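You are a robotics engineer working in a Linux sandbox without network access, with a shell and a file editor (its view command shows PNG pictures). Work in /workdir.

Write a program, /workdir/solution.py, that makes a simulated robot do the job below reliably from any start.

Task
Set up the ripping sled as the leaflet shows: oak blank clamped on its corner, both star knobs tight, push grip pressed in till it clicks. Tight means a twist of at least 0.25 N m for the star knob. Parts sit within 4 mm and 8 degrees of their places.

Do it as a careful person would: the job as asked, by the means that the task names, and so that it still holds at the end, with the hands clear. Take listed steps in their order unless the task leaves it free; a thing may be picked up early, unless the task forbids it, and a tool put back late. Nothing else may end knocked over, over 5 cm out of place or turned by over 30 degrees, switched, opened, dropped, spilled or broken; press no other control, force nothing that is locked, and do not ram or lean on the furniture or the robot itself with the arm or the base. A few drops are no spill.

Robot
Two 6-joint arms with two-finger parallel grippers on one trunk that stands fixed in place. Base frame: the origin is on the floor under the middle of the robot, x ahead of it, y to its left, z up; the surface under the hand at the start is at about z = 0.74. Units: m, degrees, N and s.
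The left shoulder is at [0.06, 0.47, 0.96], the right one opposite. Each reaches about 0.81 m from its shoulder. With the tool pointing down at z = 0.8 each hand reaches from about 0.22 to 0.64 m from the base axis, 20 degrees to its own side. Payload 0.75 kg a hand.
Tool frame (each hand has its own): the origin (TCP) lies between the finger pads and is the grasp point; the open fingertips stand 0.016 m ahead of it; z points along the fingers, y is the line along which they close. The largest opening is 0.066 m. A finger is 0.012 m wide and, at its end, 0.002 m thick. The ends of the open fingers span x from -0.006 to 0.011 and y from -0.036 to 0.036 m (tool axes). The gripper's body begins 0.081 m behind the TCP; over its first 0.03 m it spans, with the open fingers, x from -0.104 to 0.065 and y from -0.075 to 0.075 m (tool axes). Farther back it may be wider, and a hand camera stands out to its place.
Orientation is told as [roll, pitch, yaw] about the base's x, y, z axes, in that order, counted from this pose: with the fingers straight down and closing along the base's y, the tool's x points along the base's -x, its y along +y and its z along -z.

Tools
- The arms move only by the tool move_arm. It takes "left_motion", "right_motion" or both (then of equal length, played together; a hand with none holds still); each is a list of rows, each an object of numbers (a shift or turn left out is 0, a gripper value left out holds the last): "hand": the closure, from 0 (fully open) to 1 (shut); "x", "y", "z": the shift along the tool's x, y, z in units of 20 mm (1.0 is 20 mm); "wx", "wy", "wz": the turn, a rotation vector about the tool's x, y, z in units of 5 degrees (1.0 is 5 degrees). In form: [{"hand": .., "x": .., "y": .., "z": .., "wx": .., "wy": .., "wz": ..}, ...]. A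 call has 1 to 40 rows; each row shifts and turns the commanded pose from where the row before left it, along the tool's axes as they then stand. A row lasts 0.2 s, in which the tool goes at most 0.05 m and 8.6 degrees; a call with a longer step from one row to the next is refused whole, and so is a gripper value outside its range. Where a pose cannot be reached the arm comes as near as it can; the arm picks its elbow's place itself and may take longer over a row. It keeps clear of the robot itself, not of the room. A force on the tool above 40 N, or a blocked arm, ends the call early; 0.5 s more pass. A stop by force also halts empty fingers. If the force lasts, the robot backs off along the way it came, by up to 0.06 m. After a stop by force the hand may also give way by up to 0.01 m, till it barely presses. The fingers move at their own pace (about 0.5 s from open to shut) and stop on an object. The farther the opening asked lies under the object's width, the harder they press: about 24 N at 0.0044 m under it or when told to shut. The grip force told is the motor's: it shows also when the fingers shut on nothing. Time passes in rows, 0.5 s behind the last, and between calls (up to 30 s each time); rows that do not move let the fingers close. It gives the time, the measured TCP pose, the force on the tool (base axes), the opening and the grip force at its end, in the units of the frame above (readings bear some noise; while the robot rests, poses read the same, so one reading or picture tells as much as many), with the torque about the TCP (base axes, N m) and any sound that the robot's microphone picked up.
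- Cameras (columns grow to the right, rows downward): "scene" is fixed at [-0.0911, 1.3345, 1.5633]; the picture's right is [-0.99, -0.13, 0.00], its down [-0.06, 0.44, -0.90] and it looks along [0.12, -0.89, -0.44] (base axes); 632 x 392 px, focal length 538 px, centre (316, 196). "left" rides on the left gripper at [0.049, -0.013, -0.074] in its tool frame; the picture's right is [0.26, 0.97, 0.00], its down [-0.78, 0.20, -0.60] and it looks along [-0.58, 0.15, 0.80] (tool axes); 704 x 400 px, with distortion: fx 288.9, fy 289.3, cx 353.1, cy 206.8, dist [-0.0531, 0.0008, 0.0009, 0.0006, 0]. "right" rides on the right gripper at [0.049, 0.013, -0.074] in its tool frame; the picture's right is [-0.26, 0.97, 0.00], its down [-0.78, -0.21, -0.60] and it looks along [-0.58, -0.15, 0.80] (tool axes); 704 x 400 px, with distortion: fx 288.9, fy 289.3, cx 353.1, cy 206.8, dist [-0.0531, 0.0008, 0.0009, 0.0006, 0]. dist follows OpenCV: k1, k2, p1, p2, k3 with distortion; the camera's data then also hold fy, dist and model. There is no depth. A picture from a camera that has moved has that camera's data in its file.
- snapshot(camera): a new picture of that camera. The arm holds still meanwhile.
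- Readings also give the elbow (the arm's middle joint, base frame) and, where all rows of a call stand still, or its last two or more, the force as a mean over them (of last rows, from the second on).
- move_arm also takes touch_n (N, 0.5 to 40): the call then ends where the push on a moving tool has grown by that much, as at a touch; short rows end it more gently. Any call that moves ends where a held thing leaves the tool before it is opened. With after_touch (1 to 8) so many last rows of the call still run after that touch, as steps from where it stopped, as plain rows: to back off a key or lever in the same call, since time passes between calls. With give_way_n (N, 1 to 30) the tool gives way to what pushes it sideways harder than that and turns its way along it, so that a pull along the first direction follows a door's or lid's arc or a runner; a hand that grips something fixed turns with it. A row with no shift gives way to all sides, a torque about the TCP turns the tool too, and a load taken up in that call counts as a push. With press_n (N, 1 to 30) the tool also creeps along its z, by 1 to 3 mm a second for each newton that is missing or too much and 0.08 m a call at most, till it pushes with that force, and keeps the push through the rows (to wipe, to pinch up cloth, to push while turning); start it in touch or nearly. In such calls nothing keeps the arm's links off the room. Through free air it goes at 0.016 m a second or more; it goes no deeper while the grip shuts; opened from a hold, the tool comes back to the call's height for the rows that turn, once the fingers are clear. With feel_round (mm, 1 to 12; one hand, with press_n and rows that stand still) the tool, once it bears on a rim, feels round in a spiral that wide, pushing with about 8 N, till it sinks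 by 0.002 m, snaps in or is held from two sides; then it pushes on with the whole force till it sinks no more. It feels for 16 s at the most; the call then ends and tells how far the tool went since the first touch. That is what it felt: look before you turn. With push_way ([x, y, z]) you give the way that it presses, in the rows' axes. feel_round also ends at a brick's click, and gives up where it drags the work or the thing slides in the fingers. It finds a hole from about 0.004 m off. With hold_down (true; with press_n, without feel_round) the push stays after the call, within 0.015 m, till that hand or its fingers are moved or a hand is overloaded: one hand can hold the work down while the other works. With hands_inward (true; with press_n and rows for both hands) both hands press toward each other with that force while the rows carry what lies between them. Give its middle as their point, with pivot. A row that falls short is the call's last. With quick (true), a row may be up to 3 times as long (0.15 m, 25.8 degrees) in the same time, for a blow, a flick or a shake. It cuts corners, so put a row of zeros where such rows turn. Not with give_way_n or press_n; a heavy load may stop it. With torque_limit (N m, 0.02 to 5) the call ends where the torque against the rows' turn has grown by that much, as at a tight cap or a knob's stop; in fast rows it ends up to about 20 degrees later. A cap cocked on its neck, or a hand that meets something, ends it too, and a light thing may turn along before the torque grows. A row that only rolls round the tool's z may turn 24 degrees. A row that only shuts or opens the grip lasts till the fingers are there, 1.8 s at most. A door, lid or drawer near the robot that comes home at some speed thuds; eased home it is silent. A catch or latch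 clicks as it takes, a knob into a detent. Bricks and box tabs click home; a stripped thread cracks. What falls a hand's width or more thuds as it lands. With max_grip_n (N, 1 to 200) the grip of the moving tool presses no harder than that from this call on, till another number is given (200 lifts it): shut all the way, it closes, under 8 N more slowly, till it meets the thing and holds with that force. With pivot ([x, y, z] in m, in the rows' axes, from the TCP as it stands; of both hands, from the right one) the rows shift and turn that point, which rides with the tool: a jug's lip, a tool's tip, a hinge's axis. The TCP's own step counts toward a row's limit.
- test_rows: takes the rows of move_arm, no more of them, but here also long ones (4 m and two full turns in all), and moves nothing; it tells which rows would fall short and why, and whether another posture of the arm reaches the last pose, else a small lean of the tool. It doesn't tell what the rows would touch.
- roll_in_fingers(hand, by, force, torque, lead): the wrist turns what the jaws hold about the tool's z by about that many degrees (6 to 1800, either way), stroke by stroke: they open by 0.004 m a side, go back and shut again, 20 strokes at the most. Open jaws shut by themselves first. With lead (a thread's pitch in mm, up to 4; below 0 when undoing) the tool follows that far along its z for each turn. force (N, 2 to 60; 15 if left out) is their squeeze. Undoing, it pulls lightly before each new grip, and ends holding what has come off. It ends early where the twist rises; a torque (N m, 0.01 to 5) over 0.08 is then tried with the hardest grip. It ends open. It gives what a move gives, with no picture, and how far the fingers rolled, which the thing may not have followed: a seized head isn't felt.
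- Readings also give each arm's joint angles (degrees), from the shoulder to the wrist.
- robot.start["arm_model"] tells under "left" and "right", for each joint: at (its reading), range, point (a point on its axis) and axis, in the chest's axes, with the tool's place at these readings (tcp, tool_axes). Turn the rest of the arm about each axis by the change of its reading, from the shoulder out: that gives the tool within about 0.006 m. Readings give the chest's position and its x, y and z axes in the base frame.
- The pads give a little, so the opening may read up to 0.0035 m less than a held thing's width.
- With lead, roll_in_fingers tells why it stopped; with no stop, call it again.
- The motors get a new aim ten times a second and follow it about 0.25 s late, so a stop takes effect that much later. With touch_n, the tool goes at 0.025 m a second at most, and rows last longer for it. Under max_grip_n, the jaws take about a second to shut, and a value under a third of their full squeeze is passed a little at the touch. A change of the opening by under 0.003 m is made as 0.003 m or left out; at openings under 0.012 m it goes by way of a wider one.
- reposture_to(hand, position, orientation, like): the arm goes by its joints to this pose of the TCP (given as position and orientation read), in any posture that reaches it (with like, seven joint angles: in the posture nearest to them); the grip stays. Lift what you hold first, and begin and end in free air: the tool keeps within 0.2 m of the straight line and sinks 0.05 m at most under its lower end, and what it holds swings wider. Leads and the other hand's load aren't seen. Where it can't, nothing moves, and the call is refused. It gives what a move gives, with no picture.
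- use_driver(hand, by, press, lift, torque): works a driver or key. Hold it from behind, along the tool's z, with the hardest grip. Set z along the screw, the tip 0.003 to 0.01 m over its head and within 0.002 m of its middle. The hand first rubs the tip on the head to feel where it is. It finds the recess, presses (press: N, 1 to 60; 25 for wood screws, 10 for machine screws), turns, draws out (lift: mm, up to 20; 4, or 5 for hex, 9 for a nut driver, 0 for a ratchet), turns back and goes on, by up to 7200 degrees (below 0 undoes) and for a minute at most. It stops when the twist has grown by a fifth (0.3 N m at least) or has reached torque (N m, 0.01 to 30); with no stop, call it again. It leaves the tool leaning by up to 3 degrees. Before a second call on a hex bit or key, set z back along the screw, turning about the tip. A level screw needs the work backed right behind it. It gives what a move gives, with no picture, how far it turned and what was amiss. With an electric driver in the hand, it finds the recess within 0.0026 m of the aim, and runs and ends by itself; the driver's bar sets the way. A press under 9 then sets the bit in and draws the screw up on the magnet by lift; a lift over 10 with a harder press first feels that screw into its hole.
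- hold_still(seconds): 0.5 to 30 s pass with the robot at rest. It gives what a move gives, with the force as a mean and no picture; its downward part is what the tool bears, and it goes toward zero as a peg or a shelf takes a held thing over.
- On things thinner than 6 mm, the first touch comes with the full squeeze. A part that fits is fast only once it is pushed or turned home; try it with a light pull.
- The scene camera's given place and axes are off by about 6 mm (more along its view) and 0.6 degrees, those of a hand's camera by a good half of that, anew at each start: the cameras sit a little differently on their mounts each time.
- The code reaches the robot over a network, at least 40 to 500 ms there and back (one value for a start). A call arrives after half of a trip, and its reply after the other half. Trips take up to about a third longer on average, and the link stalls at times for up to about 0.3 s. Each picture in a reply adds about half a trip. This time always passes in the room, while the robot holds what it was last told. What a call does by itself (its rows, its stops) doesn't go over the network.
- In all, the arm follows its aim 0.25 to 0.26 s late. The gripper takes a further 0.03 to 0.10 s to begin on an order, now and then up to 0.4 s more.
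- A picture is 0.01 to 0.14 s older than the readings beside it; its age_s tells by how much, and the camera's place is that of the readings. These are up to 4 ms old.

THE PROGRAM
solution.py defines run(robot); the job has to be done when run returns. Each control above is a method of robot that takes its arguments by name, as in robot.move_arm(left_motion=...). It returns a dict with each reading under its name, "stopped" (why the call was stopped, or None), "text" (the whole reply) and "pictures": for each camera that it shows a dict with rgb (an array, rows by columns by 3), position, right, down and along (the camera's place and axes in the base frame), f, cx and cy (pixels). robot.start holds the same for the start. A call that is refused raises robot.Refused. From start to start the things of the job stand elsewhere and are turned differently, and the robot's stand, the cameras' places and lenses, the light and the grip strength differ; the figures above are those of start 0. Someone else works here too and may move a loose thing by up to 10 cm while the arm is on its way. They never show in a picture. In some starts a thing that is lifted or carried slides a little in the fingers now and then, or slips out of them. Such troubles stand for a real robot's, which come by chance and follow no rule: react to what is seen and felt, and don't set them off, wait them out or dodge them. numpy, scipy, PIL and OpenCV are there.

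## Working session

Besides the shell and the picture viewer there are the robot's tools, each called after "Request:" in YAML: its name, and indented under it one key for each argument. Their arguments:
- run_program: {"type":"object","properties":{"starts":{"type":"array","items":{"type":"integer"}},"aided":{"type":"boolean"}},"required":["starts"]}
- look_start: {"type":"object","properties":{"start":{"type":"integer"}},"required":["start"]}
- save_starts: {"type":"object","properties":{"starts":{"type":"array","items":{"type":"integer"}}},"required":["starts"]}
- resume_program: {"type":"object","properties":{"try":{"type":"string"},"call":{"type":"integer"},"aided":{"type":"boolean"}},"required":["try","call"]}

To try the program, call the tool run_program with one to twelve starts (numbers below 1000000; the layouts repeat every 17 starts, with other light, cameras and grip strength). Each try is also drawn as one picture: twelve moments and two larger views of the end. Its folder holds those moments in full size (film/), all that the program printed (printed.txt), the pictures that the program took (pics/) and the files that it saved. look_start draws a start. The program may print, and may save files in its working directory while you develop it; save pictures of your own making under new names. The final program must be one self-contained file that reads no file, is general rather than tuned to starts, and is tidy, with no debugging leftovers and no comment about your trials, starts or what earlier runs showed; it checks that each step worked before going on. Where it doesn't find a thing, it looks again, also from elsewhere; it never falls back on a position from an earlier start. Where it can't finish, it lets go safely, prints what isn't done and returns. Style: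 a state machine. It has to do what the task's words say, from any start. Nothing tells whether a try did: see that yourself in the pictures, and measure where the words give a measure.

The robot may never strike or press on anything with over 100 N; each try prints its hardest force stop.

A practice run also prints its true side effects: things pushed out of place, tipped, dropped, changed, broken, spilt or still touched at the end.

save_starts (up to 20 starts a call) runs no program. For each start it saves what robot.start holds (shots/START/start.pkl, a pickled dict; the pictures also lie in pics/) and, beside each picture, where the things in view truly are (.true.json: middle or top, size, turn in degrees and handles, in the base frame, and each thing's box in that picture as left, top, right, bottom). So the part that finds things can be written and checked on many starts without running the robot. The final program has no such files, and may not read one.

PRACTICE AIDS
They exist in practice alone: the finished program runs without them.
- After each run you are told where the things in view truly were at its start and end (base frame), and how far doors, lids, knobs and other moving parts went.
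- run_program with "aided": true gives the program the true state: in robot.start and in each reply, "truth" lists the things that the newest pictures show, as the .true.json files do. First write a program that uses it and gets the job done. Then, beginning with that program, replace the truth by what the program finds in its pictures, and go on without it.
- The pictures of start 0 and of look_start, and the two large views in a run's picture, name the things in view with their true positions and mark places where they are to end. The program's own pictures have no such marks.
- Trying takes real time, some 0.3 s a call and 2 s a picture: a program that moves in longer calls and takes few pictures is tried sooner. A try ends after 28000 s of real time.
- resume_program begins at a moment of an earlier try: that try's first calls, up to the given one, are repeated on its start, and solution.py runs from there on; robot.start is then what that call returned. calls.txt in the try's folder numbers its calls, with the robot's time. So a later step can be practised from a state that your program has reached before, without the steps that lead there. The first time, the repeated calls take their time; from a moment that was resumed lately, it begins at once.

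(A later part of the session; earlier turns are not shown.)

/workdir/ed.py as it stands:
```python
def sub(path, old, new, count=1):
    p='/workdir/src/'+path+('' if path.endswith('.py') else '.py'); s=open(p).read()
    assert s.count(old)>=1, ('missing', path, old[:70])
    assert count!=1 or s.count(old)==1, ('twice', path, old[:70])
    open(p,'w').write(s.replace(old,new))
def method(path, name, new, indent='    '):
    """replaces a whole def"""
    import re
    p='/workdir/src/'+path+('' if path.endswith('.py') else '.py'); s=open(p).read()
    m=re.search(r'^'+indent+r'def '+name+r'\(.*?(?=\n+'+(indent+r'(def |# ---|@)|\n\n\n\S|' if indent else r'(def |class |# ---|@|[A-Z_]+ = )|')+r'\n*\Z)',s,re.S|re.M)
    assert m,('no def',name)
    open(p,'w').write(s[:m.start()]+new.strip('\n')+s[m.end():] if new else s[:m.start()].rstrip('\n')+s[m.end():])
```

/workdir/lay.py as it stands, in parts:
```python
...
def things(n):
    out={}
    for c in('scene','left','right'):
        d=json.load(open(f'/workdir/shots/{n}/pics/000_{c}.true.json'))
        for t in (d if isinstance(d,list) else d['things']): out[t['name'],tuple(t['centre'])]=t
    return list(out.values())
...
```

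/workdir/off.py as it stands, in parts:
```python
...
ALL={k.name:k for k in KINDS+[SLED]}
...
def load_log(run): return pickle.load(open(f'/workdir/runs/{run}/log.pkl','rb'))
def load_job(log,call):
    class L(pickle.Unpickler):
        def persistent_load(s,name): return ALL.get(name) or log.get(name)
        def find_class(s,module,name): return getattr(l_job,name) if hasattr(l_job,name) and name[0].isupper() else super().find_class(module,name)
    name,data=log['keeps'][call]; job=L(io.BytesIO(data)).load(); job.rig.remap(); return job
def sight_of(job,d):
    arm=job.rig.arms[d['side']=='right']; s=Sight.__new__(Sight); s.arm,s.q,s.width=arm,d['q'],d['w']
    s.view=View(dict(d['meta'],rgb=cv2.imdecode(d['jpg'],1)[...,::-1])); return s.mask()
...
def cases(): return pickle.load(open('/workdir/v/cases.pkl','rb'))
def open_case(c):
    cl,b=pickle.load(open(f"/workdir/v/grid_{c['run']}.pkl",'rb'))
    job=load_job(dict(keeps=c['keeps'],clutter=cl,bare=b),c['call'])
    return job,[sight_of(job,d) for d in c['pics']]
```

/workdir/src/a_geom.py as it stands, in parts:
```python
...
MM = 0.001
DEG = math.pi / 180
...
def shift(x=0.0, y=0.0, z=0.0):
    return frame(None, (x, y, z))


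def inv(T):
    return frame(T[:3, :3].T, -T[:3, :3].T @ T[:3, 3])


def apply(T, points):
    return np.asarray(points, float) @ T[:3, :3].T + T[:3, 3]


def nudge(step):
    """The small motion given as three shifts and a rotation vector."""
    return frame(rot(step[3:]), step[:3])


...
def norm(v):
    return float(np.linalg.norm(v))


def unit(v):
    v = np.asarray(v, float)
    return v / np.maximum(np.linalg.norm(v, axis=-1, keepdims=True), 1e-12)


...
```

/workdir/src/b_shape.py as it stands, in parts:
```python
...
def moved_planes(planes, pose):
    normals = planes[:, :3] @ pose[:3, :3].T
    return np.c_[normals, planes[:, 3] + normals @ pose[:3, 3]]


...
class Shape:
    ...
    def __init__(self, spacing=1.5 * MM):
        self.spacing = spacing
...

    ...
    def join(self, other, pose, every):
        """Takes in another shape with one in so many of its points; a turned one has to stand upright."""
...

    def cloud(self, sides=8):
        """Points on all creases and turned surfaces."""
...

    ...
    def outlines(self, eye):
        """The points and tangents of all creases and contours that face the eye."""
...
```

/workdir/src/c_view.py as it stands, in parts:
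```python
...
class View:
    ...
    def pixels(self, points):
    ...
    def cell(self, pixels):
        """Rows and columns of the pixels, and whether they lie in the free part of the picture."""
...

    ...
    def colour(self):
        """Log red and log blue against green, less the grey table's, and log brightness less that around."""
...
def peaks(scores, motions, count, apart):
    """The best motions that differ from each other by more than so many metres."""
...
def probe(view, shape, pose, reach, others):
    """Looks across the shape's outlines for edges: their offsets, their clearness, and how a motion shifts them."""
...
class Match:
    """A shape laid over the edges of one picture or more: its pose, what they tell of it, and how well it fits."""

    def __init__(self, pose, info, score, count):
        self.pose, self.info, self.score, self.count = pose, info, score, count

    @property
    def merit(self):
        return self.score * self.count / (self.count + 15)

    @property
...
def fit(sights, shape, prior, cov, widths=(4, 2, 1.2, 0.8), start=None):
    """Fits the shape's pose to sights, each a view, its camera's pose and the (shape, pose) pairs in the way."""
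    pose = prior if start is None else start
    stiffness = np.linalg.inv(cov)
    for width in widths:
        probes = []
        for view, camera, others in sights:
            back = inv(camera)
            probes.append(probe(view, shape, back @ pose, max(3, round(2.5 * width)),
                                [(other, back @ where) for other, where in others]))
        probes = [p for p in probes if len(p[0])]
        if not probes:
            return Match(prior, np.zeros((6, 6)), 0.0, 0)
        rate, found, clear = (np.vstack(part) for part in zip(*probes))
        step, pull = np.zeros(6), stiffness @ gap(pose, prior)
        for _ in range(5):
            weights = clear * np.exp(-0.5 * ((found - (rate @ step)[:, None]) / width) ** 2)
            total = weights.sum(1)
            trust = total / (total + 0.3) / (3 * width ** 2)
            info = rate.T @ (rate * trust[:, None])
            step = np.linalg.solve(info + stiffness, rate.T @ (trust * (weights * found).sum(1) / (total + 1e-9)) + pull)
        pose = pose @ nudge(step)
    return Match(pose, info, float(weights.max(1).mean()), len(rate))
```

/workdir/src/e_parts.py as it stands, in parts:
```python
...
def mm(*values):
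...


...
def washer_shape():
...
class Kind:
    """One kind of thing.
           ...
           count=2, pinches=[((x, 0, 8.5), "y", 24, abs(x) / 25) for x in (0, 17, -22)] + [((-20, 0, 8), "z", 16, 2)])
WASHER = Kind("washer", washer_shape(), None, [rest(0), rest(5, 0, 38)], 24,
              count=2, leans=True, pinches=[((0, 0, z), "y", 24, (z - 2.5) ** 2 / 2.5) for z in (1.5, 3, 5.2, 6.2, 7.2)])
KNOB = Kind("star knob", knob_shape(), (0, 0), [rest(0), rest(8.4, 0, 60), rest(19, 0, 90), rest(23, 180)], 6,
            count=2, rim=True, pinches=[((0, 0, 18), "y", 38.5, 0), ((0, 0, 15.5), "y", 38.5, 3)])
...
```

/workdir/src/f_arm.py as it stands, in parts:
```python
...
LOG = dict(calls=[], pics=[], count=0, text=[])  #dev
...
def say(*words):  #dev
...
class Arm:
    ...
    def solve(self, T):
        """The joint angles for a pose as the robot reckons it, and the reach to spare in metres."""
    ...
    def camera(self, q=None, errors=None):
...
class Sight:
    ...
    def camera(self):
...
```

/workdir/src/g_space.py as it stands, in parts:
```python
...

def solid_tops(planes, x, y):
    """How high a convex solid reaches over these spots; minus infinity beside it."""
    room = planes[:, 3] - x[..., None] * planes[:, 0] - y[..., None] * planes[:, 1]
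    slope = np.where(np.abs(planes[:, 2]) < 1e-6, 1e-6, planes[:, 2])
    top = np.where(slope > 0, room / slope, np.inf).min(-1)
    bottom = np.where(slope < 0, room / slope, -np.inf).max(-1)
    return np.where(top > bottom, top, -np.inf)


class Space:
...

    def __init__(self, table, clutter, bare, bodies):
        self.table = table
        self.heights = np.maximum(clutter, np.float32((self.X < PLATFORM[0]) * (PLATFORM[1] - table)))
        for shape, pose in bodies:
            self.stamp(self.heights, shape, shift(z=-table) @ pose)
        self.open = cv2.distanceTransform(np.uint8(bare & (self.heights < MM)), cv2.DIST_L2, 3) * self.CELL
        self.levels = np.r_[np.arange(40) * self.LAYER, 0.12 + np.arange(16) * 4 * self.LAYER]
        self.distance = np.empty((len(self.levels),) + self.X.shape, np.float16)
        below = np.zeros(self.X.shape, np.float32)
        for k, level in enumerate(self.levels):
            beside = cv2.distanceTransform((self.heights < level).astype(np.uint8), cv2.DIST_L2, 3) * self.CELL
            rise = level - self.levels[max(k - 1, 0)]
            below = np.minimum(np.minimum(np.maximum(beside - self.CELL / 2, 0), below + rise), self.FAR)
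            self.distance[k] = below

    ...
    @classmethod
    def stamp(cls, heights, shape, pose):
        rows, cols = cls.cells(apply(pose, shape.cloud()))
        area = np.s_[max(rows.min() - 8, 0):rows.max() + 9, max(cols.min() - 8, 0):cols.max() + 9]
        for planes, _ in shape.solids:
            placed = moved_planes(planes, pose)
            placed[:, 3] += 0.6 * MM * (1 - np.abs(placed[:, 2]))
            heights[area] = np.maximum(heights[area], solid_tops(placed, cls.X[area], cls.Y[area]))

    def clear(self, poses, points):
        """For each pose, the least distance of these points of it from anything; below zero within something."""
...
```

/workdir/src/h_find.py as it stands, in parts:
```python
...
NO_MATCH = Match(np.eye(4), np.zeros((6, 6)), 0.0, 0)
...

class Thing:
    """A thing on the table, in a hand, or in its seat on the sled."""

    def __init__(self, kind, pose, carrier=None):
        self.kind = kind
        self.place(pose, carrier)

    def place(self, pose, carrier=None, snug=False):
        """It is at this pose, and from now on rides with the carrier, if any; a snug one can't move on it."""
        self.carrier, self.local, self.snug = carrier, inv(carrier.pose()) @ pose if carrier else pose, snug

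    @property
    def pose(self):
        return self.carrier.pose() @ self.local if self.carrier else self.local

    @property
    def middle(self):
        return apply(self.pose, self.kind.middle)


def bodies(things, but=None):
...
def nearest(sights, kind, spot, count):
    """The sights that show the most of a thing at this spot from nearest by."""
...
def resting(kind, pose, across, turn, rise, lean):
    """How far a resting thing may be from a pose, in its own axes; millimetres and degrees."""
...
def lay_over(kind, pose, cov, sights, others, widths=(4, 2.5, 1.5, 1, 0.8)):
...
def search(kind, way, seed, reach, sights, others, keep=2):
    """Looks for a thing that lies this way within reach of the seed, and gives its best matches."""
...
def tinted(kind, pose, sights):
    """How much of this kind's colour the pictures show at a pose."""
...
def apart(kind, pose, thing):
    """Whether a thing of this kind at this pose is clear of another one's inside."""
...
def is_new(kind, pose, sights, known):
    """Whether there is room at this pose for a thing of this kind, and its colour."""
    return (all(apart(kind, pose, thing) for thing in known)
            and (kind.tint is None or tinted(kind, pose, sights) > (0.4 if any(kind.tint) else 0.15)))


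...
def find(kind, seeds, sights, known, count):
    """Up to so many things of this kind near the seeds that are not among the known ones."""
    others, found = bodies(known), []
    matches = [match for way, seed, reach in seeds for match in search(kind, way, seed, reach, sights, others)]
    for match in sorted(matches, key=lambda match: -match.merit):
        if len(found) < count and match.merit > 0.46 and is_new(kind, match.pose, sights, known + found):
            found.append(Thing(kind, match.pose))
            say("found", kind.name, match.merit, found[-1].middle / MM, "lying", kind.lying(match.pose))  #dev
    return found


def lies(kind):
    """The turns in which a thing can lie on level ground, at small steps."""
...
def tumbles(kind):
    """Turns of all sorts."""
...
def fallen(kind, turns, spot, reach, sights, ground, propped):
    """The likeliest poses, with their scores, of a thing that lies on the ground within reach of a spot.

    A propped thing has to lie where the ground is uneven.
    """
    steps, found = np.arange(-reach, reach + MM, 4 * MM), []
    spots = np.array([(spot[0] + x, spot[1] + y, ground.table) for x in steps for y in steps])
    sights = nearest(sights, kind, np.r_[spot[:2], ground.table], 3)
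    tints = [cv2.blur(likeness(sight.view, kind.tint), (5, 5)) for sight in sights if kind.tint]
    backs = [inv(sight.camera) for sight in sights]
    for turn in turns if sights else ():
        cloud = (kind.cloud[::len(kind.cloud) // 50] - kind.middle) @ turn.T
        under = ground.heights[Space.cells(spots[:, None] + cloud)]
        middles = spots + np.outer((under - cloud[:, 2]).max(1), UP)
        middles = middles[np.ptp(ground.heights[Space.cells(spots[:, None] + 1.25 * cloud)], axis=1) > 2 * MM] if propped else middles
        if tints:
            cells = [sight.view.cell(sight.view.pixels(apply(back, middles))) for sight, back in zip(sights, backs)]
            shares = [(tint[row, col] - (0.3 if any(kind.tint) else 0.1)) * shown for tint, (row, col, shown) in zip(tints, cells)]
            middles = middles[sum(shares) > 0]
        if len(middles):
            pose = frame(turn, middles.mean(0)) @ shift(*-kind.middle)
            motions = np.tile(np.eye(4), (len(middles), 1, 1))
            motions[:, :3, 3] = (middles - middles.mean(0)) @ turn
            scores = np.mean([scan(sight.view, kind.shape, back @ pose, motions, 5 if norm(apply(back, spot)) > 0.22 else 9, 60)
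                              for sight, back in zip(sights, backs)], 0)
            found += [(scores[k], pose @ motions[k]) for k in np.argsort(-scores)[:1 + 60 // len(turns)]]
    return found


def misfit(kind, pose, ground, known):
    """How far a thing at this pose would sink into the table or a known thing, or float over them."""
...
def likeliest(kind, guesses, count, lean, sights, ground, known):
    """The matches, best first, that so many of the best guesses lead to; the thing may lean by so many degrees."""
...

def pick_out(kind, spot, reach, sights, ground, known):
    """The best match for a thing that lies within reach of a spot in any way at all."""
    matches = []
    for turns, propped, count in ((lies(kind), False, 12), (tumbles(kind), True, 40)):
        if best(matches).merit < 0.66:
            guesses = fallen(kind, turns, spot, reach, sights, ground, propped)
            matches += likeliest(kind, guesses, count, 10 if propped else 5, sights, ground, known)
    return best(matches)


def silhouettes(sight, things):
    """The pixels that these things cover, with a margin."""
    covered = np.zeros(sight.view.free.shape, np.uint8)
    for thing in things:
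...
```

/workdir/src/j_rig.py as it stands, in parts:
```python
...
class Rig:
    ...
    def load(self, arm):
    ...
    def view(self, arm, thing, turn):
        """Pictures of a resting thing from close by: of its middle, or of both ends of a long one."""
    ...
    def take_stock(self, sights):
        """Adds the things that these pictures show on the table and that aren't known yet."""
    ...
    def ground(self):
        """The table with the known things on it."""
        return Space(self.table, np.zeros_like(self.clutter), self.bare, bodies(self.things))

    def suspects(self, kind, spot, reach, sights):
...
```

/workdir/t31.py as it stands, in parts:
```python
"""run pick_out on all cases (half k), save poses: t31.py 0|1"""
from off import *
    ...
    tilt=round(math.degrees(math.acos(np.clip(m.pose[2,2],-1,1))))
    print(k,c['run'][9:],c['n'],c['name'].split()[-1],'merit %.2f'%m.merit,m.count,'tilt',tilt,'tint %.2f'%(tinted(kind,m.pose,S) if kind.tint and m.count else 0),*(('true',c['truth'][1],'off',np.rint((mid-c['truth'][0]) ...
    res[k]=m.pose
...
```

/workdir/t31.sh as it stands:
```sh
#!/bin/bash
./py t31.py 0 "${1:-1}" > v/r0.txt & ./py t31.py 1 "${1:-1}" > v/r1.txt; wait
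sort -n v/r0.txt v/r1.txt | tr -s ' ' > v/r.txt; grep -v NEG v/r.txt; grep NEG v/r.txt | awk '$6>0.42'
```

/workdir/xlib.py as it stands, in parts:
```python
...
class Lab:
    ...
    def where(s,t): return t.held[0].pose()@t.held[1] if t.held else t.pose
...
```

View /workdir/v/a.png

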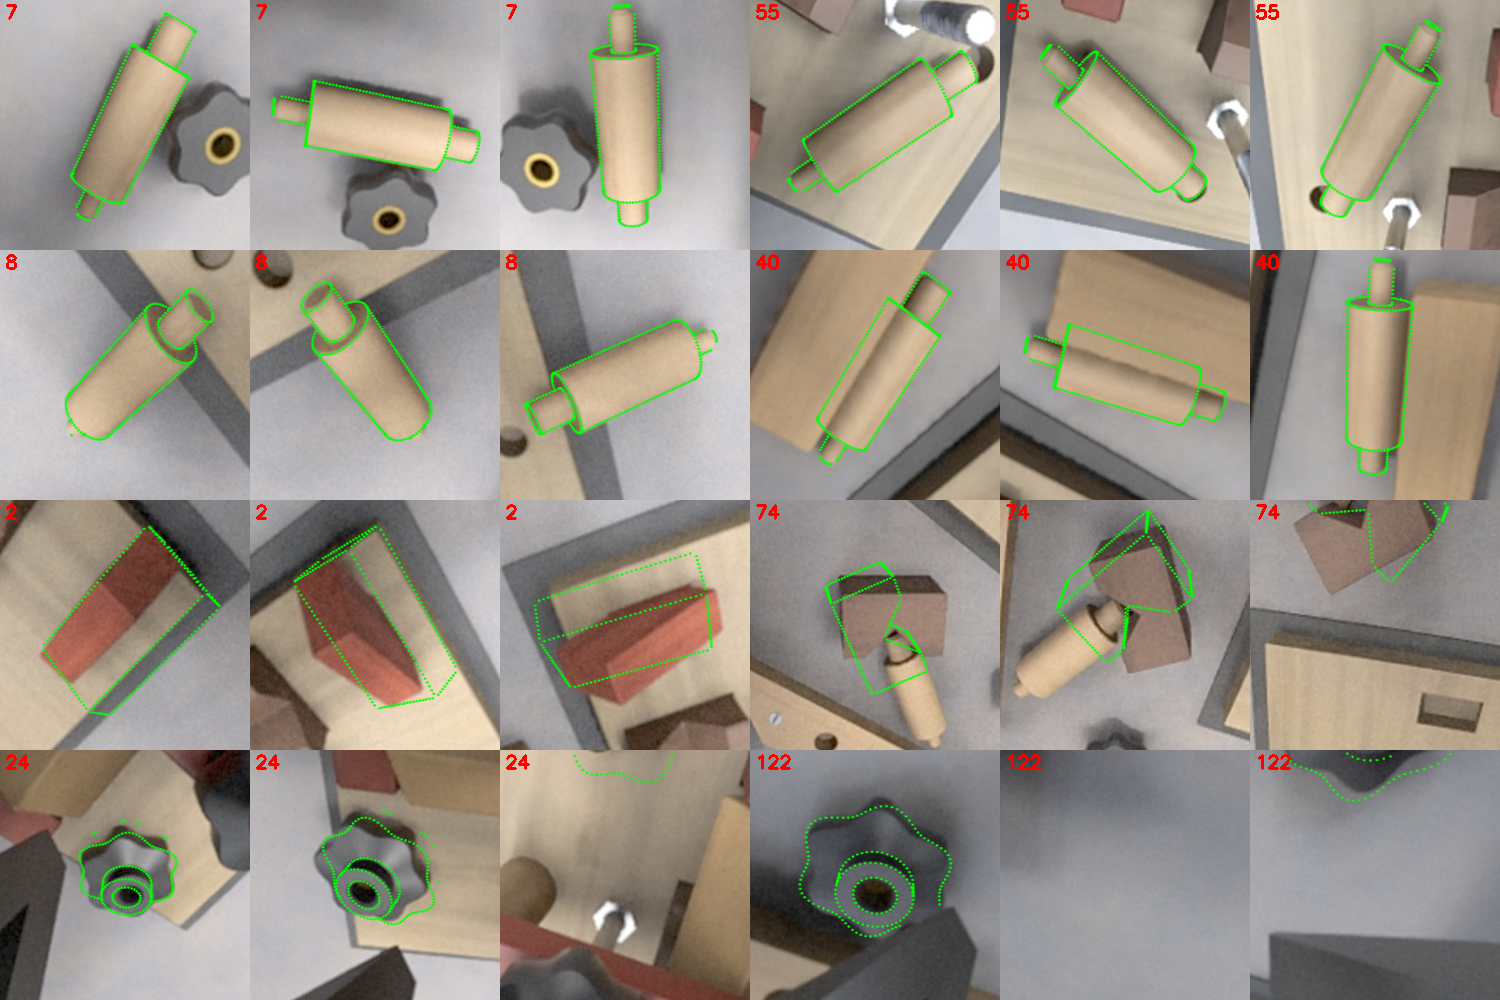

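```bash
cd /workdir && cat > e2.py <<'EOF'
from ed import *
method('g_space','solid_tops','''def solid_span(planes, x, y):
    """How low and how high a convex solid reaches over these spots; beside it, infinity and minus infinity."""
    room = planes[:, 3] - x[..., None] * planes[:, 0] - y[..., None] * planes[:, 1]
    slope = np.where(np.abs(planes[:, 2]) < 1e-6, 1e-6, planes[:, 2])
    top = np.where(slope > 0, room / slope, np.inf).min(-1)
    bottom = np.where(slope < 0, room / slope, -np.inf).max(-1)
    return np.where(top > bottom, bottom, np.inf), np.where(top > bottom, top, -np.inf)
''',indent='')
sub('g_space','''        for planes, _ in shape.solids:
            placed = moved_planes(planes, pose)
            placed[:, 3] += 0.6 * MM * (1 - np.abs(placed[:, 2]))
            heights[area] = np.maximum(heights[area], solid_tops(placed, cls.X[area], cls.Y[area]))''','''        for planes, cavities in shape.solids:
            placed = moved_planes(planes, pose)
            placed[:, 3] += 0.6 * MM * (1 - np.abs(placed[:, 2]))
            tops = solid_span(placed, cls.X[area], cls.Y[area])[1]
            for cavity in cavities if hollow else ():
                low, high = solid_span(moved_planes(cavity, pose), cls.X[area], cls.Y[area])
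                tops = np.where(high > tops, np.minimum(low, tops), tops)
            heights[area] = np.maximum(heights[area], tops)''')
sub('g_space','def stamp(cls, heights, shape, pose):','def stamp(cls, heights, shape, pose, hollow=False):')
sub('g_space','def __init__(self, table, clutter, bare, bodies):','def __init__(self, table, clutter, bare, bodies, hollow=False):')
sub('g_space','self.stamp(self.heights, shape, shift(z=-table) @ pose)','self.stamp(self.heights, shape, shift(z=-table) @ pose, hollow)')
sub('j_rig','self.bare, bodies(self.things))\n','self.bare, bodies(self.things), True)\n')
EOF
./py e2.py; grep -n solid_tops src/*.py; ./t31.sh "k in (2,3,9,24,108,22) or not c['truth']" | head -8
cat > t33.py <<'EOF'
"""measures on results"""
from off import *
import scipy.linalg
res={}
for f in ('resp0','resp1','res0','res1'): res.update(pickle.load(open(f'v/{f}.pkl','rb')))
for k,c in enumerate(cases()):
    job,S=open_case(c); kind=ALL[c['name']]; P=res[k]
    if P[0,3]==0: continue
    pr=[probe(s.view,kind.shape,inv(s.camera)@P,3,[(o,inv(s.camera)@w) for o,w in bodies(job.rig.things)]) for s in S]; per=[round(float((p[2]*np.exp(-.5*(p[1]/.8)**2)).max(1).mean()),2) if len(p[0])>20 else 0 for p in pr]
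    allp=sum(len(kind.shape.outlines(apply(inv(P),s.camera[:3,3]))[0]) for s in S)
    pr=[p for p in pr if len(p[0])]; rate,found,clear=(np.vstack(x) for x in zip(*pr)); w=(clear*np.exp(-.5*(found/.8)**2)).max(1)
    r=unit(rate[:,:3]); ev=scipy.linalg.eigh(r.T@(r*w[:,None]),r.T@r+3*np.eye(3),eigvals_only=True)
    if c['truth'] or w.mean()>.38: print(k,c['name'].split()[-1],'POS' if c['truth'] else 'NEG','%.2f'%w.mean(),'ev',np.round(ev,2),'seen %.2f'%(len(w)/allp),per,'tint %.2f'%(tinted(kind,P,S) if kind.tint else 0))
EOF
./py t33.py | awk '$3=="NEG" || $4<0.68' | sort -k3,3 -k4,4
```

```text
2 0 303 stop merit 0.70 453 tilt 58 tint 0.89 true 58 off [-5 3 -2] cpu 11
3 0 310 stop merit 0.46 459 tilt 119 tint 0.89 true 58 off [-9 3 2] cpu 12
9 0 654 post merit 0.44 698 tilt 102 tint 0.78 true 109 off [-1 3 1] cpu 6
22 0 1413 knob merit 0.57 606 tilt 154 tint 0.49 true 154 off [-2 3 0] cpu 14
24 0 1525 knob merit 0.34 428 tilt 170 tint 0.50 true 180 off [-7 7 8] cpu 11
108 6 330 stop merit 0.56 507 tilt 89 tint 0.88 true 90 off [ 2 -7 -1] cpu 7
14 0 1077 knob merit 0.57 772 tilt 66 tint 0.15 NEG [371 -37 795] cpu 14
25 0 1541 knob merit 0.55 323 tilt 93 tint 0.48 NEG [ 190 -372 758] cpu 12
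103 knob NEG 0.39 ev [0.3 0.3 0.5] seen 1.00 [0.39, 0.39, 0.39] tint 0.37
69 block NEG 0.39 ev [0.1 0.3 0.6] seen 0.99 [0.14, 0.44, 0.62] tint 0.79
94 knob NEG 0.39 ev [0.2 0.2 0.4] seen 1.00 [0.6, 0.29, 0.24] tint 0.18
96 knob NEG 0.40 ev [0.1 0.2 0.5] seen 0.83 [0.18, 0.7, 0.18] tint 0.21
119 knob NEG 0.41 ev [0.1 0.2 0.5] seen 0.85 [0.48, 0.56, 0.17] tint 0.32
27 knob NEG 0.41 ev [0.1 0.4 0.5] seen 0.37 [0.51, 0.25, 0.57] tint 0.23
5 stop NEG 0.41 ev [0.2 0.3 0.5] seen 1.00 [0.46, 0.34, 0.45] tint 0.58
98 knob NEG 0.41 ev [0.1 0.1 0.5] seen 0.71 [0.09, 0.2, 0.62] tint 0.19
102 knob NEG 0.42 ev [0.1 0.1 0.5] seen 1.00 [0.5, 0.58, 0.12] tint 0.22
63 post NEG 0.42 ev [0.2 0.3 0.5] seen 1.00 [0.33, 0.48, 0.45] tint 0.72
92 knob NEG 0.42 ev [0.2 0.2 0.5] seen 0.90 [0.65, 0.41, 0.21] tint 0.24
104 knob NEG 0.43 ev [0.3 0.4 0.5] seen 1.00 [0.44, 0.4, 0.44] tint 0.30
73 block NEG 0.43 ev [0.1 0.3 0.5] seen 0.77 [0.59, 0.21, 0.36] tint 0.64
34 knob NEG 0.44 ev [0.2 0.3 0.5] seen 0.95 [0.57, 0.5, 0.24] tint 0.22
82 knob NEG 0.44 ev [0.2 0.2 0.5] seen 0.88 [0.73, 0.41, 0.15] tint 0.27
93 knob NEG 0.44 ev [0.1 0.2 0.5] seen 0.99 [0.66, 0.45, 0.16] tint 0.16
28 knob NEG 0.45 ev [0.2 0.3 0.5] seen 0.95 [0.62, 0.47, 0.29] tint 0.29
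86 knob NEG 0.45 ev [0.1 0.2 0.5] seen 0.92 [0.42, 0.59, 0.29] tint 0.18
91 knob NEG 0.45 ev [0.2 0.2 0.5] seen 0.96 [0.55, 0.53, 0.29] tint 0.25
31 knob NEG 0.46 ev [0.1 0.2 0.6] seen 0.98 [0.66, 0.56, 0.21] tint 0.23
42 post NEG 0.47 ev [0.4 0.5 0.5] seen 1.00 [0.41, 0.51, 0.49] tint 0.45
115 knob NEG 0.48 ev [0.1 0.2 0.5] seen 0.58 [0.27, 0.3, 0.58] tint 0.28
32 knob NEG 0.48 ev [0.2 0.2 0.6] seen 0.96 [0.65, 0.6, 0.17] tint 0.27
35 knob NEG 0.48 ev [0.2 0.2 0.6] seen 0.95 [0.62, 0.59, 0.22] tint 0.25
68 knob NEG 0.48 ev [0.2 0.3 0.5] seen 0.96 [0.63, 0.54, 0.31] tint 0.19
116 knob NEG 0.50 ev [0.2 0.2 0.6] seen 0.93 [0.44, 0.67, 0.3] tint 0.20
80 knob NEG 0.50 ev [0.2 0.2 0.5] seen 0.75 [0.42, 0.68, 0.27] tint 0.15
117 knob NEG 0.51 ev [0.1 0.2 0.6] seen 0.81 [0.53, 0.71, 0.23] tint 0.41
114 knob NEG 0.54 ev [0.1 0.3 0.6] seen 0.84 [0.61, 0.64, 0.2] tint 0.23
25 knob NEG 0.54 ev [0.1 0.2 0.6] seen 0.52 [0.12, 0.23, 0.63] tint 0.48
81 knob NEG 0.54 ev [0.2 0.2 0.6] seen 0.98 [0.71, 0.63, 0.29] tint 0.28
38 knob NEG 0.57 ev [0.1 0.2 0.6] seen 0.87 [0.67, 0.71, 0.23] tint 0.40
14 knob NEG 0.58 ev [0.2 0.3 0.7] seen 0.96 [0.69, 0.68, 0.37] tint 0.15
74 block POS 0.30 ev [0.2 0.3 0.3] seen 0.76 [0.27, 0.31, 0.36] tint 0.54
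24 knob POS 0.36 ev [0.1 0.3 0.4] seen 0.71 [0.34, 0.42, 0.05] tint 0.50
9 post POS 0.45 ev [0.3 0.4 0.5] seen 1.00 [0.55, 0.53, 0.27] tint 0.78
122 knob POS 0.46 ev [0.2 0.5 0.5] seen 0.38 [0.52, 0, 0.19] tint 0.20
3 stop POS 0.47 ev [0.3 0.4 0.6] seen 0.92 [0.46, 0.46, 0.49] tint 0.89
58 post POS 0.51 ev [0.5 0.5 0.6] seen 0.93 [0.54, 0.53, 0.46] tint 0.86
59 post POS 0.51 ev [0.4 0.5 0.5] seen 0.93 [0.54, 0.44, 0.55] tint 0.85
41 post POS 0.52 ev [0.4 0.5 0.6] seen 0.61 [0.67, 0.32, 0.53] tint 0.90
8 post POS 0.54 ev [0.5 0.5 0.6] seen 0.99 [0.53, 0.53, 0.56] tint 0.90
15 knob POS 0.56 ev [0.4 0.5 0.7] seen 0.96 [0.68, 0.72, 0.23] tint 0.32
29 knob POS 0.56 ev [0.4 0.5 0.6] seen 1.00 [0.52, 0.6, 0.54] tint 0.43
55 post POS 0.56 ev [0.4 0.6 0.6] seen 1.00 [0.44, 0.55, 0.67] tint 0.84
20 knob POS 0.57 ev [0.5 0.6 0.7] seen 1.00 [0.35, 0.7, 0.67] tint 0.65
40 post POS 0.57 ev [0.5 0.5 0.6] seen 0.71 [0.68, 0.54, 0.5] tint 0.90
108 stop POS 0.58 ev [0.5 0.6 0.6] seen 1.00 [0.84, 0.16, 0.78] tint 0.88
22 knob POS 0.58 ev [0.5 0.6 0.6] seen 1.00 [0.58, 0.57, 0.6] tint 0.49
57 post POS 0.58 ev [0.5 0.6 0.6] seen 0.63 [0.51, 0.6, 0.64] tint 0.75
7 post POS 0.58 ev [0.5 0.6 0.7] seen 1.00 [0.62, 0.58, 0.56] tint 0.82
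23 knob POS 0.62 ev [0.5 0.6 0.6] seen 1.00 [0.58, 0.63, 0.65] tint 0.44
118 knob POS 0.64 ev [0.5 0.6 0.7] seen 1.00 [0.64, 0.6, 0.69] tint 0.28
21 knob POS 0.64 ev [0.5 0.6 0.7] seen 0.88 [0.67, 0.63, 0.62] tint 0.58
121 knob POS 0.65 ev [0.6 0.6 0.7] seen 1.00 [0.67, 0.55, 0.74] tint 0.26
66 knob POS 0.67 ev [0.6 0.7 0.7] seen 0.91 [0.75, 0.67, 0.6] tint 0.52
67 knob POS 0.67 ev [0.6 0.7 0.7] seen 0.91 [0.76, 0.69, 0.59] tint 0.47
```

```bash
cd /workdir && cat > t34.py <<'EOF'
from off import *
res={}
for f in ('resp0','resp1'): res.update(pickle.load(open(f'v/{f}.pkl','rb')))
for k,c in enumerate(cases()):
    if not c['truth'] or 'knob' not in c['name'] or k in(24,122): continue
    job,S=open_case(c); kind=KNOB; P=res[k]; inner=apply(P,0.6*kind.cloud[::5]+0.4*kind.middle); out=[]
    for s in S:
        r,cc,sh=s.view.cell(s.view.pixels(apply(inv(s.camera),inner))); col=s.view.colour()[r[sh],cc[sh]]
        if len(col): out.append(np.median(col,0).round(2).tolist())
    print(k,c['truth'][1],np.array(out).round(2).tolist())
EOF
./py t34.py | sed 's/0000[0-9]*//g; s/9999[0-9]*/9/g' | cut -c1-150; ./py t32.py 36,121 60
```

```text
13 180 [[-0.02, 0.0, -0.58], [-0.02, 0.01, -0.35], [-0.02, 0.0, -0.35]]
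15 180 [[-0.02, -0.01, -0.59], [-0.03, -0.01, -0.36], [-0.02, 0.0, -0.01]]
20 180 [[-0.02, 0.0, -0.65], [-0.03, 0.01, -0.69], [-0.02, 0.01, -0.77]]
21 180 [[-0.02, 0.0, -0.56], [-0.02, 0.01, -0.96], [-0.03, 0.0, -0.47]]
22 154 [[-0.03, 0.01, -0.8], [-0.03, 0.01, -0.69], [-0.03, 0.01, -0.35]]
23 180 [[-0.03, 0.01, -0.46], [-0.03, 0.01, -0.44], [-0.03, 0.01, -0.31]]
29 180 [[-0.03, 0.01, -0.58], [-0.03, 0.01, -0.41], [-0.03, 0.01, -0.22]]
36 0 [[0.0, -0.03, -0.1], [-0.01, -0.0, -0.14], [-0.02, 0.0, -0.27]]
66 48 [[0.01, -0.03, -0.64], [0.01, -0.01, -0.71], [0.01, -0.01, -0.55]]
67 48 [[0.02, -0.02, -0.67], [0.01, -0.02, -0.67], [0.01, -0.02, -0.6]]
83 180 [[-0.01, 0.02, -0.47], [-0.02, 0.02, -0.61], [-0.03, 0.01, -0.48]]
87 180 [[-0.02, 0.02, -0.4], [-0.03, 0.02, -0.59], [-0.02, 0.01, -0.65]]
113 180 [[-0.02, 0.01, -0.31], [-0.02, 0.01, -0.41], [-0.02, 0.01, -0.32]]
118 180 [[-0.02, 0.01, -0.29], [-0.02, 0.01, -0.4], [-0.02, 0.01, -0.39]]
121 180 [[-0.02, 0.02, -0.19], [-0.02, 0.02, -0.24], [-0.02, 0.01, -0.32]]
```

View /workdir/v/a.png

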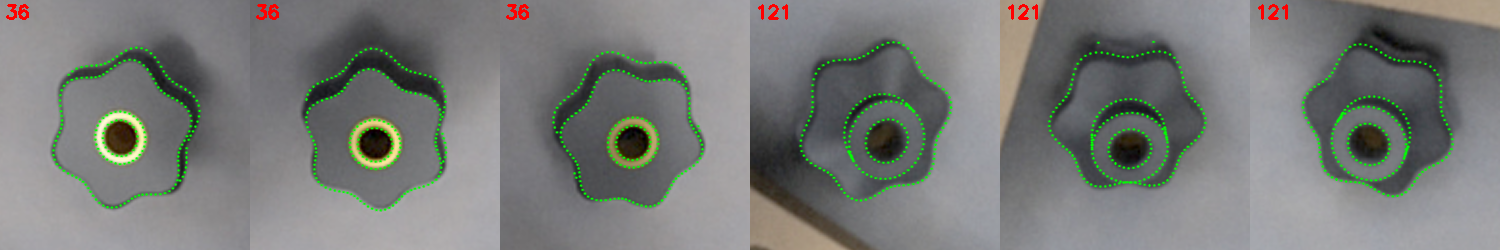

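```bash
cd /workdir && cat t13.py && cat > e2.py <<'EOF'
from ed import *
sub('c_view','''    def __init__(self, pose, info, score, count):
        self.pose, self.info, self.score, self.count = pose, info, score, count

    @property
    def merit(self):
        return self.score * self.count / (self.count + 15)
''','''    def __init__(self, pose, info, score, count, weakest=0.0):
        self.pose, self.info, self.score, self.count, self.weakest = pose, info, score, count, weakest

    @property
    def merit(self):
        return self.score * self.count / (self.count + 15)

    @property
    def sureness(self):
        """The merit, with as much weight on the direction in which the edges fit worst as on all the others."""
        return (self.score + self.weakest) / 2 * self.count / (self.count + 15)
''')
sub('c_view','''    return Match(pose, info, float(weights.max(1).mean()), len(rate))''','''    fits, across = weights.max(1), unit(rate[:, :3])
    shares = np.linalg.solve(across.T @ across + 3 * np.eye(3), across.T @ (across * fits[:, None]))
    return Match(pose, info, float(fits.mean()), len(rate), float(np.linalg.eigvals(shares).real.min()))''')
sub('h_find','''    return (all(apart(kind, pose, thing) for thing in known)
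            and (kind.tint is None or tinted(kind, pose, sights) > (0.4 if any(kind.tint) else 0.15)))''','''    return all(apart(kind, pose, thing) for thing in known) and (not any(kind.tint) or tinted(kind, pose, sights) > 0.4)''')
sub('e_parts','WASHER = Kind("washer", washer_shape(), None,','WASHER = Kind("washer", washer_shape(), (0, 0),')
sub('h_find','''    for match in sorted(matches, key=lambda match: -match.merit):
        if len(found) < count and match.merit > 0.46 and is_new(kind, match.pose, sights, known + found):
            found.append(Thing(kind, match.pose))
            say("found", kind.name, match.merit, found''','''    for match in surest(matches):
        if len(found) >= count and is_new(kind, match.pose, sights, known + found): say("   next", kind.name, match.merit, match.sureness, apply(match.pose, kind.middle) / MM); break  #dev
        if len(found) < count and match.sureness > 0.43 and is_new(kind, match.pose, sights, known + found):
            found.append(Thing(kind, match.pose))
            say("found", kind.name, match.merit, match.sureness, found''')
sub('h_find','''class Thing:''','''def surest(matches):
    return sorted(matches, key=lambda match: -match.sureness)


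class Thing:''')
sub('h_find','''for sight in sights if kind.tint]''','''for sight in sights if any(kind.tint)]''')
sub('h_find','''(tint[row, col] - (0.3 if any(kind.tint) else 0.1)) * shown''','''(tint[row, col] - 0.3) * shown''')
method('h_find','likeliest','''def likeliest(kind, poses, lean, sights, ground, known):
    """The matches, surest first, that these guesses lead to; the thing may lean by so many degrees."""
    others, matches = bodies(known), []
    for pose in poses:
        near = nearest(sights, kind, apply(pose, kind.middle), 4)
        match = lay_over(kind, pose, resting(kind, pose, 4, 8, 3, lean), near, others, (6, 4, 2.5, 1.5, 1, 0.8))
        match.weakest -= 0.06 * max(misfit(kind, match.pose, ground, known) / MM - 3, 0)
        if is_new(kind, match.pose, sights, known):
            matches.append(match)
    return surest(matches)
''',indent='')
method('h_find','pick_out','''def pick_out(kind, spot, reach, sights, ground, known):
    """The best match for a thing that lies within reach of a spot in any way at all."""
    matches, middle = [NO_MATCH], shift(*kind.middle)
    for turns, propped, count in ((lies(kind), False, 12), (tumbles(kind), True, 40)):
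        if matches[0].sureness < 0.6:
            guesses = peaks(*fallen(kind, turns, spot, reach, sights, ground, propped), count, 8 * MM)
            matches = surest(matches + likeliest(kind, guesses, 10 if propped else 5, sights, ground, known))
    for steps in np.random.default_rng(0).normal(0, np.r_[mm(2.5, 2.5, 2.5), [6 * DEG] * 3], (3, 8, 6)):
        if 0.25 < matches[0].sureness < 0.6:
            guesses = [matches[0].pose @ middle @ nudge(step) @ inv(middle) for step in steps]
            matches = surest(matches + likeliest(kind, guesses, 10, sights, ground, known))
    return matches[0]
''',indent='')
sub('h_find','''    """The likeliest poses, with their scores, of a thing''','''    """The scores and the poses of the best guesses for a thing''')
sub('h_find','''steps, found = np.arange(-reach, reach + MM, 4 * MM), []''','''steps, marks, poses = np.arange(-reach, reach + MM, 4 * MM), [0.0], [np.eye(4)]''')
sub('h_find','''            found += [(scores[k], pose @ motions[k]) for k in np.argsort(-scores)[:1 + 60 // len(turns)]]
    return found''','''            chosen = np.argsort(-scores)[:1 + 60 // len(turns)]
            marks, poses = marks + list(scores[chosen]), poses + list(pose @ motions[chosen])
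    return marks, poses''')
EOF
./py e2.py; sed -i "s/'merit %.2f'%m.merit/'sure %.2f'%m.sureness/; s/if kind.tint and m.count/if m.count/" t31.py; sed -i 's/0.42/0.36/' t31.sh; for r in 023_start1 023_start6; do ./py t13.py $r > v/s_$r.txt & done; wait; cat v/s_023_start1.txt v/s_023_start6.txt | tr -s ' ' | cut -c1-110
```

```text
from off import *
for run in sys.argv[1:]:
    log=load_log(run); n=sorted(log['keeps'])[1]; job=load_job(log,n); rig=job.rig; old=rig.things[1:]; rig.things=rig.things[:1]
    sights=[sight_of(job,d) for d in log['pics'] if d['n']<=n]; was=[l for l in log['text'] if 'found' in l]; del log; t0=time.process_time()
    rig.take_stock(sights); new=list(LOG['text']); LOG['text'].clear(); rig.map_table(sights)
    print(run,len(old),len(rig.things)-1,'rss',rss(),'cpu',round(time.process_time()-t0), 'max dist',max(min(norm(t.middle-o.middle) for o in old if o.kind is t.kind) for t in rig.things[1:])/MM)
    print(' '.join(l.split('found')[1].split('[')[0].split()[-1] for l in was[:16])); print(' '.join(l.split('found')[1].split('[')[0].split()[-1] for l in new))
023_start1 16 16 rss 339 cpu 25 max dist 0.10991988338775048
0.77 0.60 0.79 0.81 0.80 0.74 0.73 0.78 0.69 0.74 0.73 0.72 0.74 0.71 0.85 0.79
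023_start6 16 16 rss 354 cpu 25 max dist 0.2936852915758072
0.70 0.58 0.76 0.76 0.76 0.70 0.70 0.81 0.75 0.71 0.66 0.50 0.70 0.61 0.80 0.78Traceback (most recent call last):
  File "/workdir/t13.py", line 7, in <module>
    print(' '.join(l.split('found')[1].split('[')[0].split()[-1] for l in was[:16])); print(' '.join(l.split('found')[1].split('[')[0].split()[-1] for l in new))
                                                                                            ~~~~~~~~^^^^^^^^^^^^^^^^^^^^^^^^^^^^^^^^^^^^^^^^^^^^^^^^^^^^^^^^^^^^
  File "/workdir/t13.py", line 7, in <genexpr>
    print(' '.join(l.split('found')[1].split('[')[0].split()[-1] for l in was[:16])); print(' '.join(l.split('found')[1].split('[')[0].split()[-1] for l in new))
                                                                                                     ~~~~~~~~~~~~~~~~^^^
IndexError: list index out of range
Traceback (most recent call last):
  File "/workdir/t13.py", line 7, in <module>
    print(' '.join(l.split('found')[1].split('[')[0].split()[-1] for l in was[:16])); print(' '.join(l.split('found')[1].split('[')[0].split()[-1] for l in new))
                                                                                            ~~~~~~~~^^^^^^^^^^^^^^^^^^^^^^^^^^^^^^^^^^^^^^^^^^^^^^^^^^^^^^^^^^^^
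  File "/workdir/t13.py", line 7, in <genexpr>
    print(' '.join(l.split('found')[1].split('[')[0].split()[-1] for l in was[:16])); print(' '.join(l.split('found')[1].split('[')[0].split()[-1] for l in new))
                                                                                                     ~~~~~~~~~~~~~~~~^^^
IndexError: list index out of range
```

```bash
cd /workdir && cat > t13.py <<'EOF'
from off import *
import re
for run in sys.argv[1:]:
    log=load_log(run); n=sorted(log['keeps'])[1]; job=load_job(log,n); rig=job.rig; old=rig.things[1:]; rig.things=rig.things[:1]
    sights=[sight_of(job,d) for d in log['pics'] if d['n']<=n]; del log; t0=time.process_time()
    rig.take_stock(sights); new=list(LOG['text']); LOG['text'].clear()
    print(run,len(old),len(rig.things)-1,'max dist %.1f'%(max(min([norm(t.middle-o.middle) for o in old if o.kind is t.kind]+[9]) for t in rig.things[1:])/MM),end=' ')
    print(' '.join(('!' if 'next' in l else '')+(l.split('[')[0].split()[-3][:2] if 'next' not in l else '')+l.split('[')[0].split()[-1][2:] for l in new),flush=True)
EOF
./py t13.py 023_start0 023_start1 023_start3 023_start4 023_start5 023_start6 021_start107 021_start108 021_start109 021_start110 > v/s0.txt & ./py t13.py 022_start127 022_start131 022_start132 022_start133 022_start134 022_start135 021_start111 021_start112 021_start113 021_start114 > v/s1.txt; wait; cat v/s0.txt v/s1.txt
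```

```text
023_start0 16 16 max dist 0.1 022_start127 15 15 max dist 0.1 Traceback (most recent call last):
  File "/workdir/t13.py", line 8, in <module>
    print(' '.join(('!' if 'next' in l else '')+(l.split('[')[0].split()[-3][:2] if 'next' not in l else '')+l.split('[')[0].split()[-1][2:] for l in new),flush=True)
          ~~~~~~~~^^^^^^^^^^^^^^^^^^^^^^^^^^^^^^^^^^^^^^^^^^^^^^^^^^^^^^^^^^^^^^^^^^^^^^^^^^^^^^^^^^^^^^^^^^^^^^^^^^^^^^^^^^^^^^^^^^^^^^^^^^^^^^^^^^^^^^^^
  File "/workdir/t13.py", line 8, in <genexpr>
    print(' '.join(('!' if 'next' in l else '')+(l.split('[')[0].split()[-3][:2] if 'next' not in l else '')+l.split('[')[0].split()[-1][2:] for l in new),flush=True)
                                                 ~~~~~~~~~~~~~~~~~~~~~~~^^^^
IndexError: list index out of range
Traceback (most recent call last):
  File "/workdir/t13.py", line 8, in <module>
    print(' '.join(('!' if 'next' in l else '')+(l.split('[')[0].split()[-3][:2] if 'next' not in l else '')+l.split('[')[0].split()[-1][2:] for l in new),flush=True)
          ~~~~~~~~^^^^^^^^^^^^^^^^^^^^^^^^^^^^^^^^^^^^^^^^^^^^^^^^^^^^^^^^^^^^^^^^^^^^^^^^^^^^^^^^^^^^^^^^^^^^^^^^^^^^^^^^^^^^^^^^^^^^^^^^^^^^^^^^^^^^^^^^
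  File "/workdir/t13.py", line 8, in <genexpr>
    print(' '.join(('!' if 'next' in l else '')+(l.split('[')[0].split()[-3][:2] if 'next' not in l else '')+l.split('[')[0].split()[-1][2:] for l in new),flush=True)
                                                 ~~~~~~~~~~~~~~~~~~~~~~~^^^^
IndexError: list index out of range
```

```bash
cd /workdir && cat > t13.py <<'EOF'
from off import *
import re
for run in sys.argv[1:]:
    log=load_log(run); n=sorted(log['keeps'])[1]; job=load_job(log,n); rig=job.rig; old=rig.things[1:]; rig.things=rig.things[:1]
    sights=[sight_of(job,d) for d in log['pics'] if d['n']<=n]; del log; t0=time.process_time()
    rig.take_stock(sights); new=list(LOG['text']); LOG['text'].clear()
    print(run[-4:],len(old),len(rig.things)-1,'d %.1f'%(max(min([norm(t.middle-o.middle) for o in old if o.kind is t.kind]+[9]) for t in rig.things[1:])/MM),end=' ')
    ms=[re.search(r'(found|next) ([a-z ]+) (\S+) (\S+)',l) for l in new]
    print(' '.join(('!' if m[1]=='next' else m[2].split()[-1][:2])+m[4][2:] for m in ms),flush=True)
EOF
./py t13.py 023_start0 023_start1 023_start3 023_start4 023_start5 023_start6 021_start107 021_start108 021_start109 021_start110 > v/s0.txt & ./py t13.py 022_start127 022_start131 022_start132 022_start133 022_start134 022_start135 021_start111 021_start112 021_start113 021_start114 > v/s1.txt; wait; cat v/s0.txt v/s1.txt
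```

```text
art0 16 16 d 0.1 ra72 !52 ra60 !39 bl71 ba68 ba61 bl70 bl69 !35 st77 st76 !37 po72 po61 !27 gr61 !39 kn67 kn61 !31 wa75 wa68
art1 16 16 d 0.1 ra74 !55 ra55 !39 bl74 ba76 ba75 bl72 bl67 !30 st75 st65 !36 po71 po71 !27 gr69 !33 kn72 kn70 !33 wa81 wa71
art3 16 16 d 0.3 ra76 !34 ra59 !39 bl78 ba83 ba79 bl81 bl79 !32 st79 st78 !40 po72 po68 !33 gr75 !36 kn72 kn63 !34 wa69 wa64
art4 16 16 d 0.1 ra67 !56 ra60 !39 bl73 ba80 ba75 bl81 bl75 !36 st80 st74 !41 po78 po75 !34 gr77 !38 kn74 kn68 !33 wa80 wa80
art5 16 16 d 0.3 ra65 !54 ra54 !33 bl68 ba79 ba76 bl72 bl69 !27 st74 st72 !37 po70 po69 !29 gr67 !37 kn62 kn61 !30 wa70 wa64 !32
art6 16 16 d 0.3 ra68 !53 ra56 !37 bl68 ba72 ba72 bl66 bl66 !33 st79 st72 !42 po68 po63 !31 gr44 !39 kn68 kn60 !39 wa76 wa73
t127 15 15 d 0.1 ra76 !24 ra59 !38 bl71 ba78 ba78 bl73 bl72 !32 st74 st72 !38 po66 po64 !29 gr66 !36 kn74 wa81 wa77
t131 16 16 d 0.1 ra69 !51 ra51 !36 bl67 ba70 ba70 bl70 bl64 !32 st75 st68 !38 po65 po65 !28 gr61 !38 kn61 kn58 !31 wa75 wa68
t132 16 16 d 0.4 ra76 !56 ra67 !37 bl72 ba78 ba70 bl76 bl74 !33 st77 st77 !37 po71 po63 !35 gr66 !39 kn72 kn71 !35 wa75 wa72
t133 16 16 d 0.1 ra71 !51 ra55 !35 bl68 ba70 ba56 bl64 bl64 !27 st69 st68 !37 po67 po63 !28 gr59 !35 kn66 kn65 !31 wa72 wa71 !36
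t134 16 16 d 0.1 ra71 !43 ra59 !41 bl68 ba79 ba75 bl78 bl76 !33 st79 st75 !42 po73 po68 !30 gr62 !38 kn68 kn62 !34 wa77 wa72
t135 16 16 d 0.1 ra77 !56 ra59 !39 bl72 ba79 ba75 bl76 bl70 !31 st76 st66 !38 po73 po63 !25 gr72 !36 kn73 kn66 !32 wa65 wa60Traceback (most recent call last):
  File "/workdir/t13.py", line 4, in <module>
    log=load_log(run); n=sorted(log['keeps'])[1]; job=load_job(log,n); rig=job.rig; old=rig.things[1:]; rig.things=rig.things[:1]
  File "/workdir/off.py", line 10, in load_log
    def load_log(run): return pickle.load(open(f'/workdir/runs/{run}/log.pkl','rb'))
                                          ~~~~^^^^^^^^^^^^^^^^^^^^^^^^^^^^^^^^^^^^^
FileNotFoundError: [Errno 2] No such file or directory: '/workdir/runs/021_start111/log.pkl'
Traceback (most recent call last):
  File "/workdir/t13.py", line 4, in <module>
    log=load_log(run); n=sorted(log['keeps'])[1]; job=load_job(log,n); rig=job.rig; old=rig.things[1:]; rig.things=rig.things[:1]
  File "/workdir/off.py", line 10, in load_log
    def load_log(run): return pickle.load(open(f'/workdir/runs/{run}/log.pkl','rb'))
                                          ~~~~^^^^^^^^^^^^^^^^^^^^^^^^^^^^^^^^^^^^^
FileNotFoundError: [Errno 2] No such file or directory: '/workdir/runs/021_start107/log.pkl'
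```

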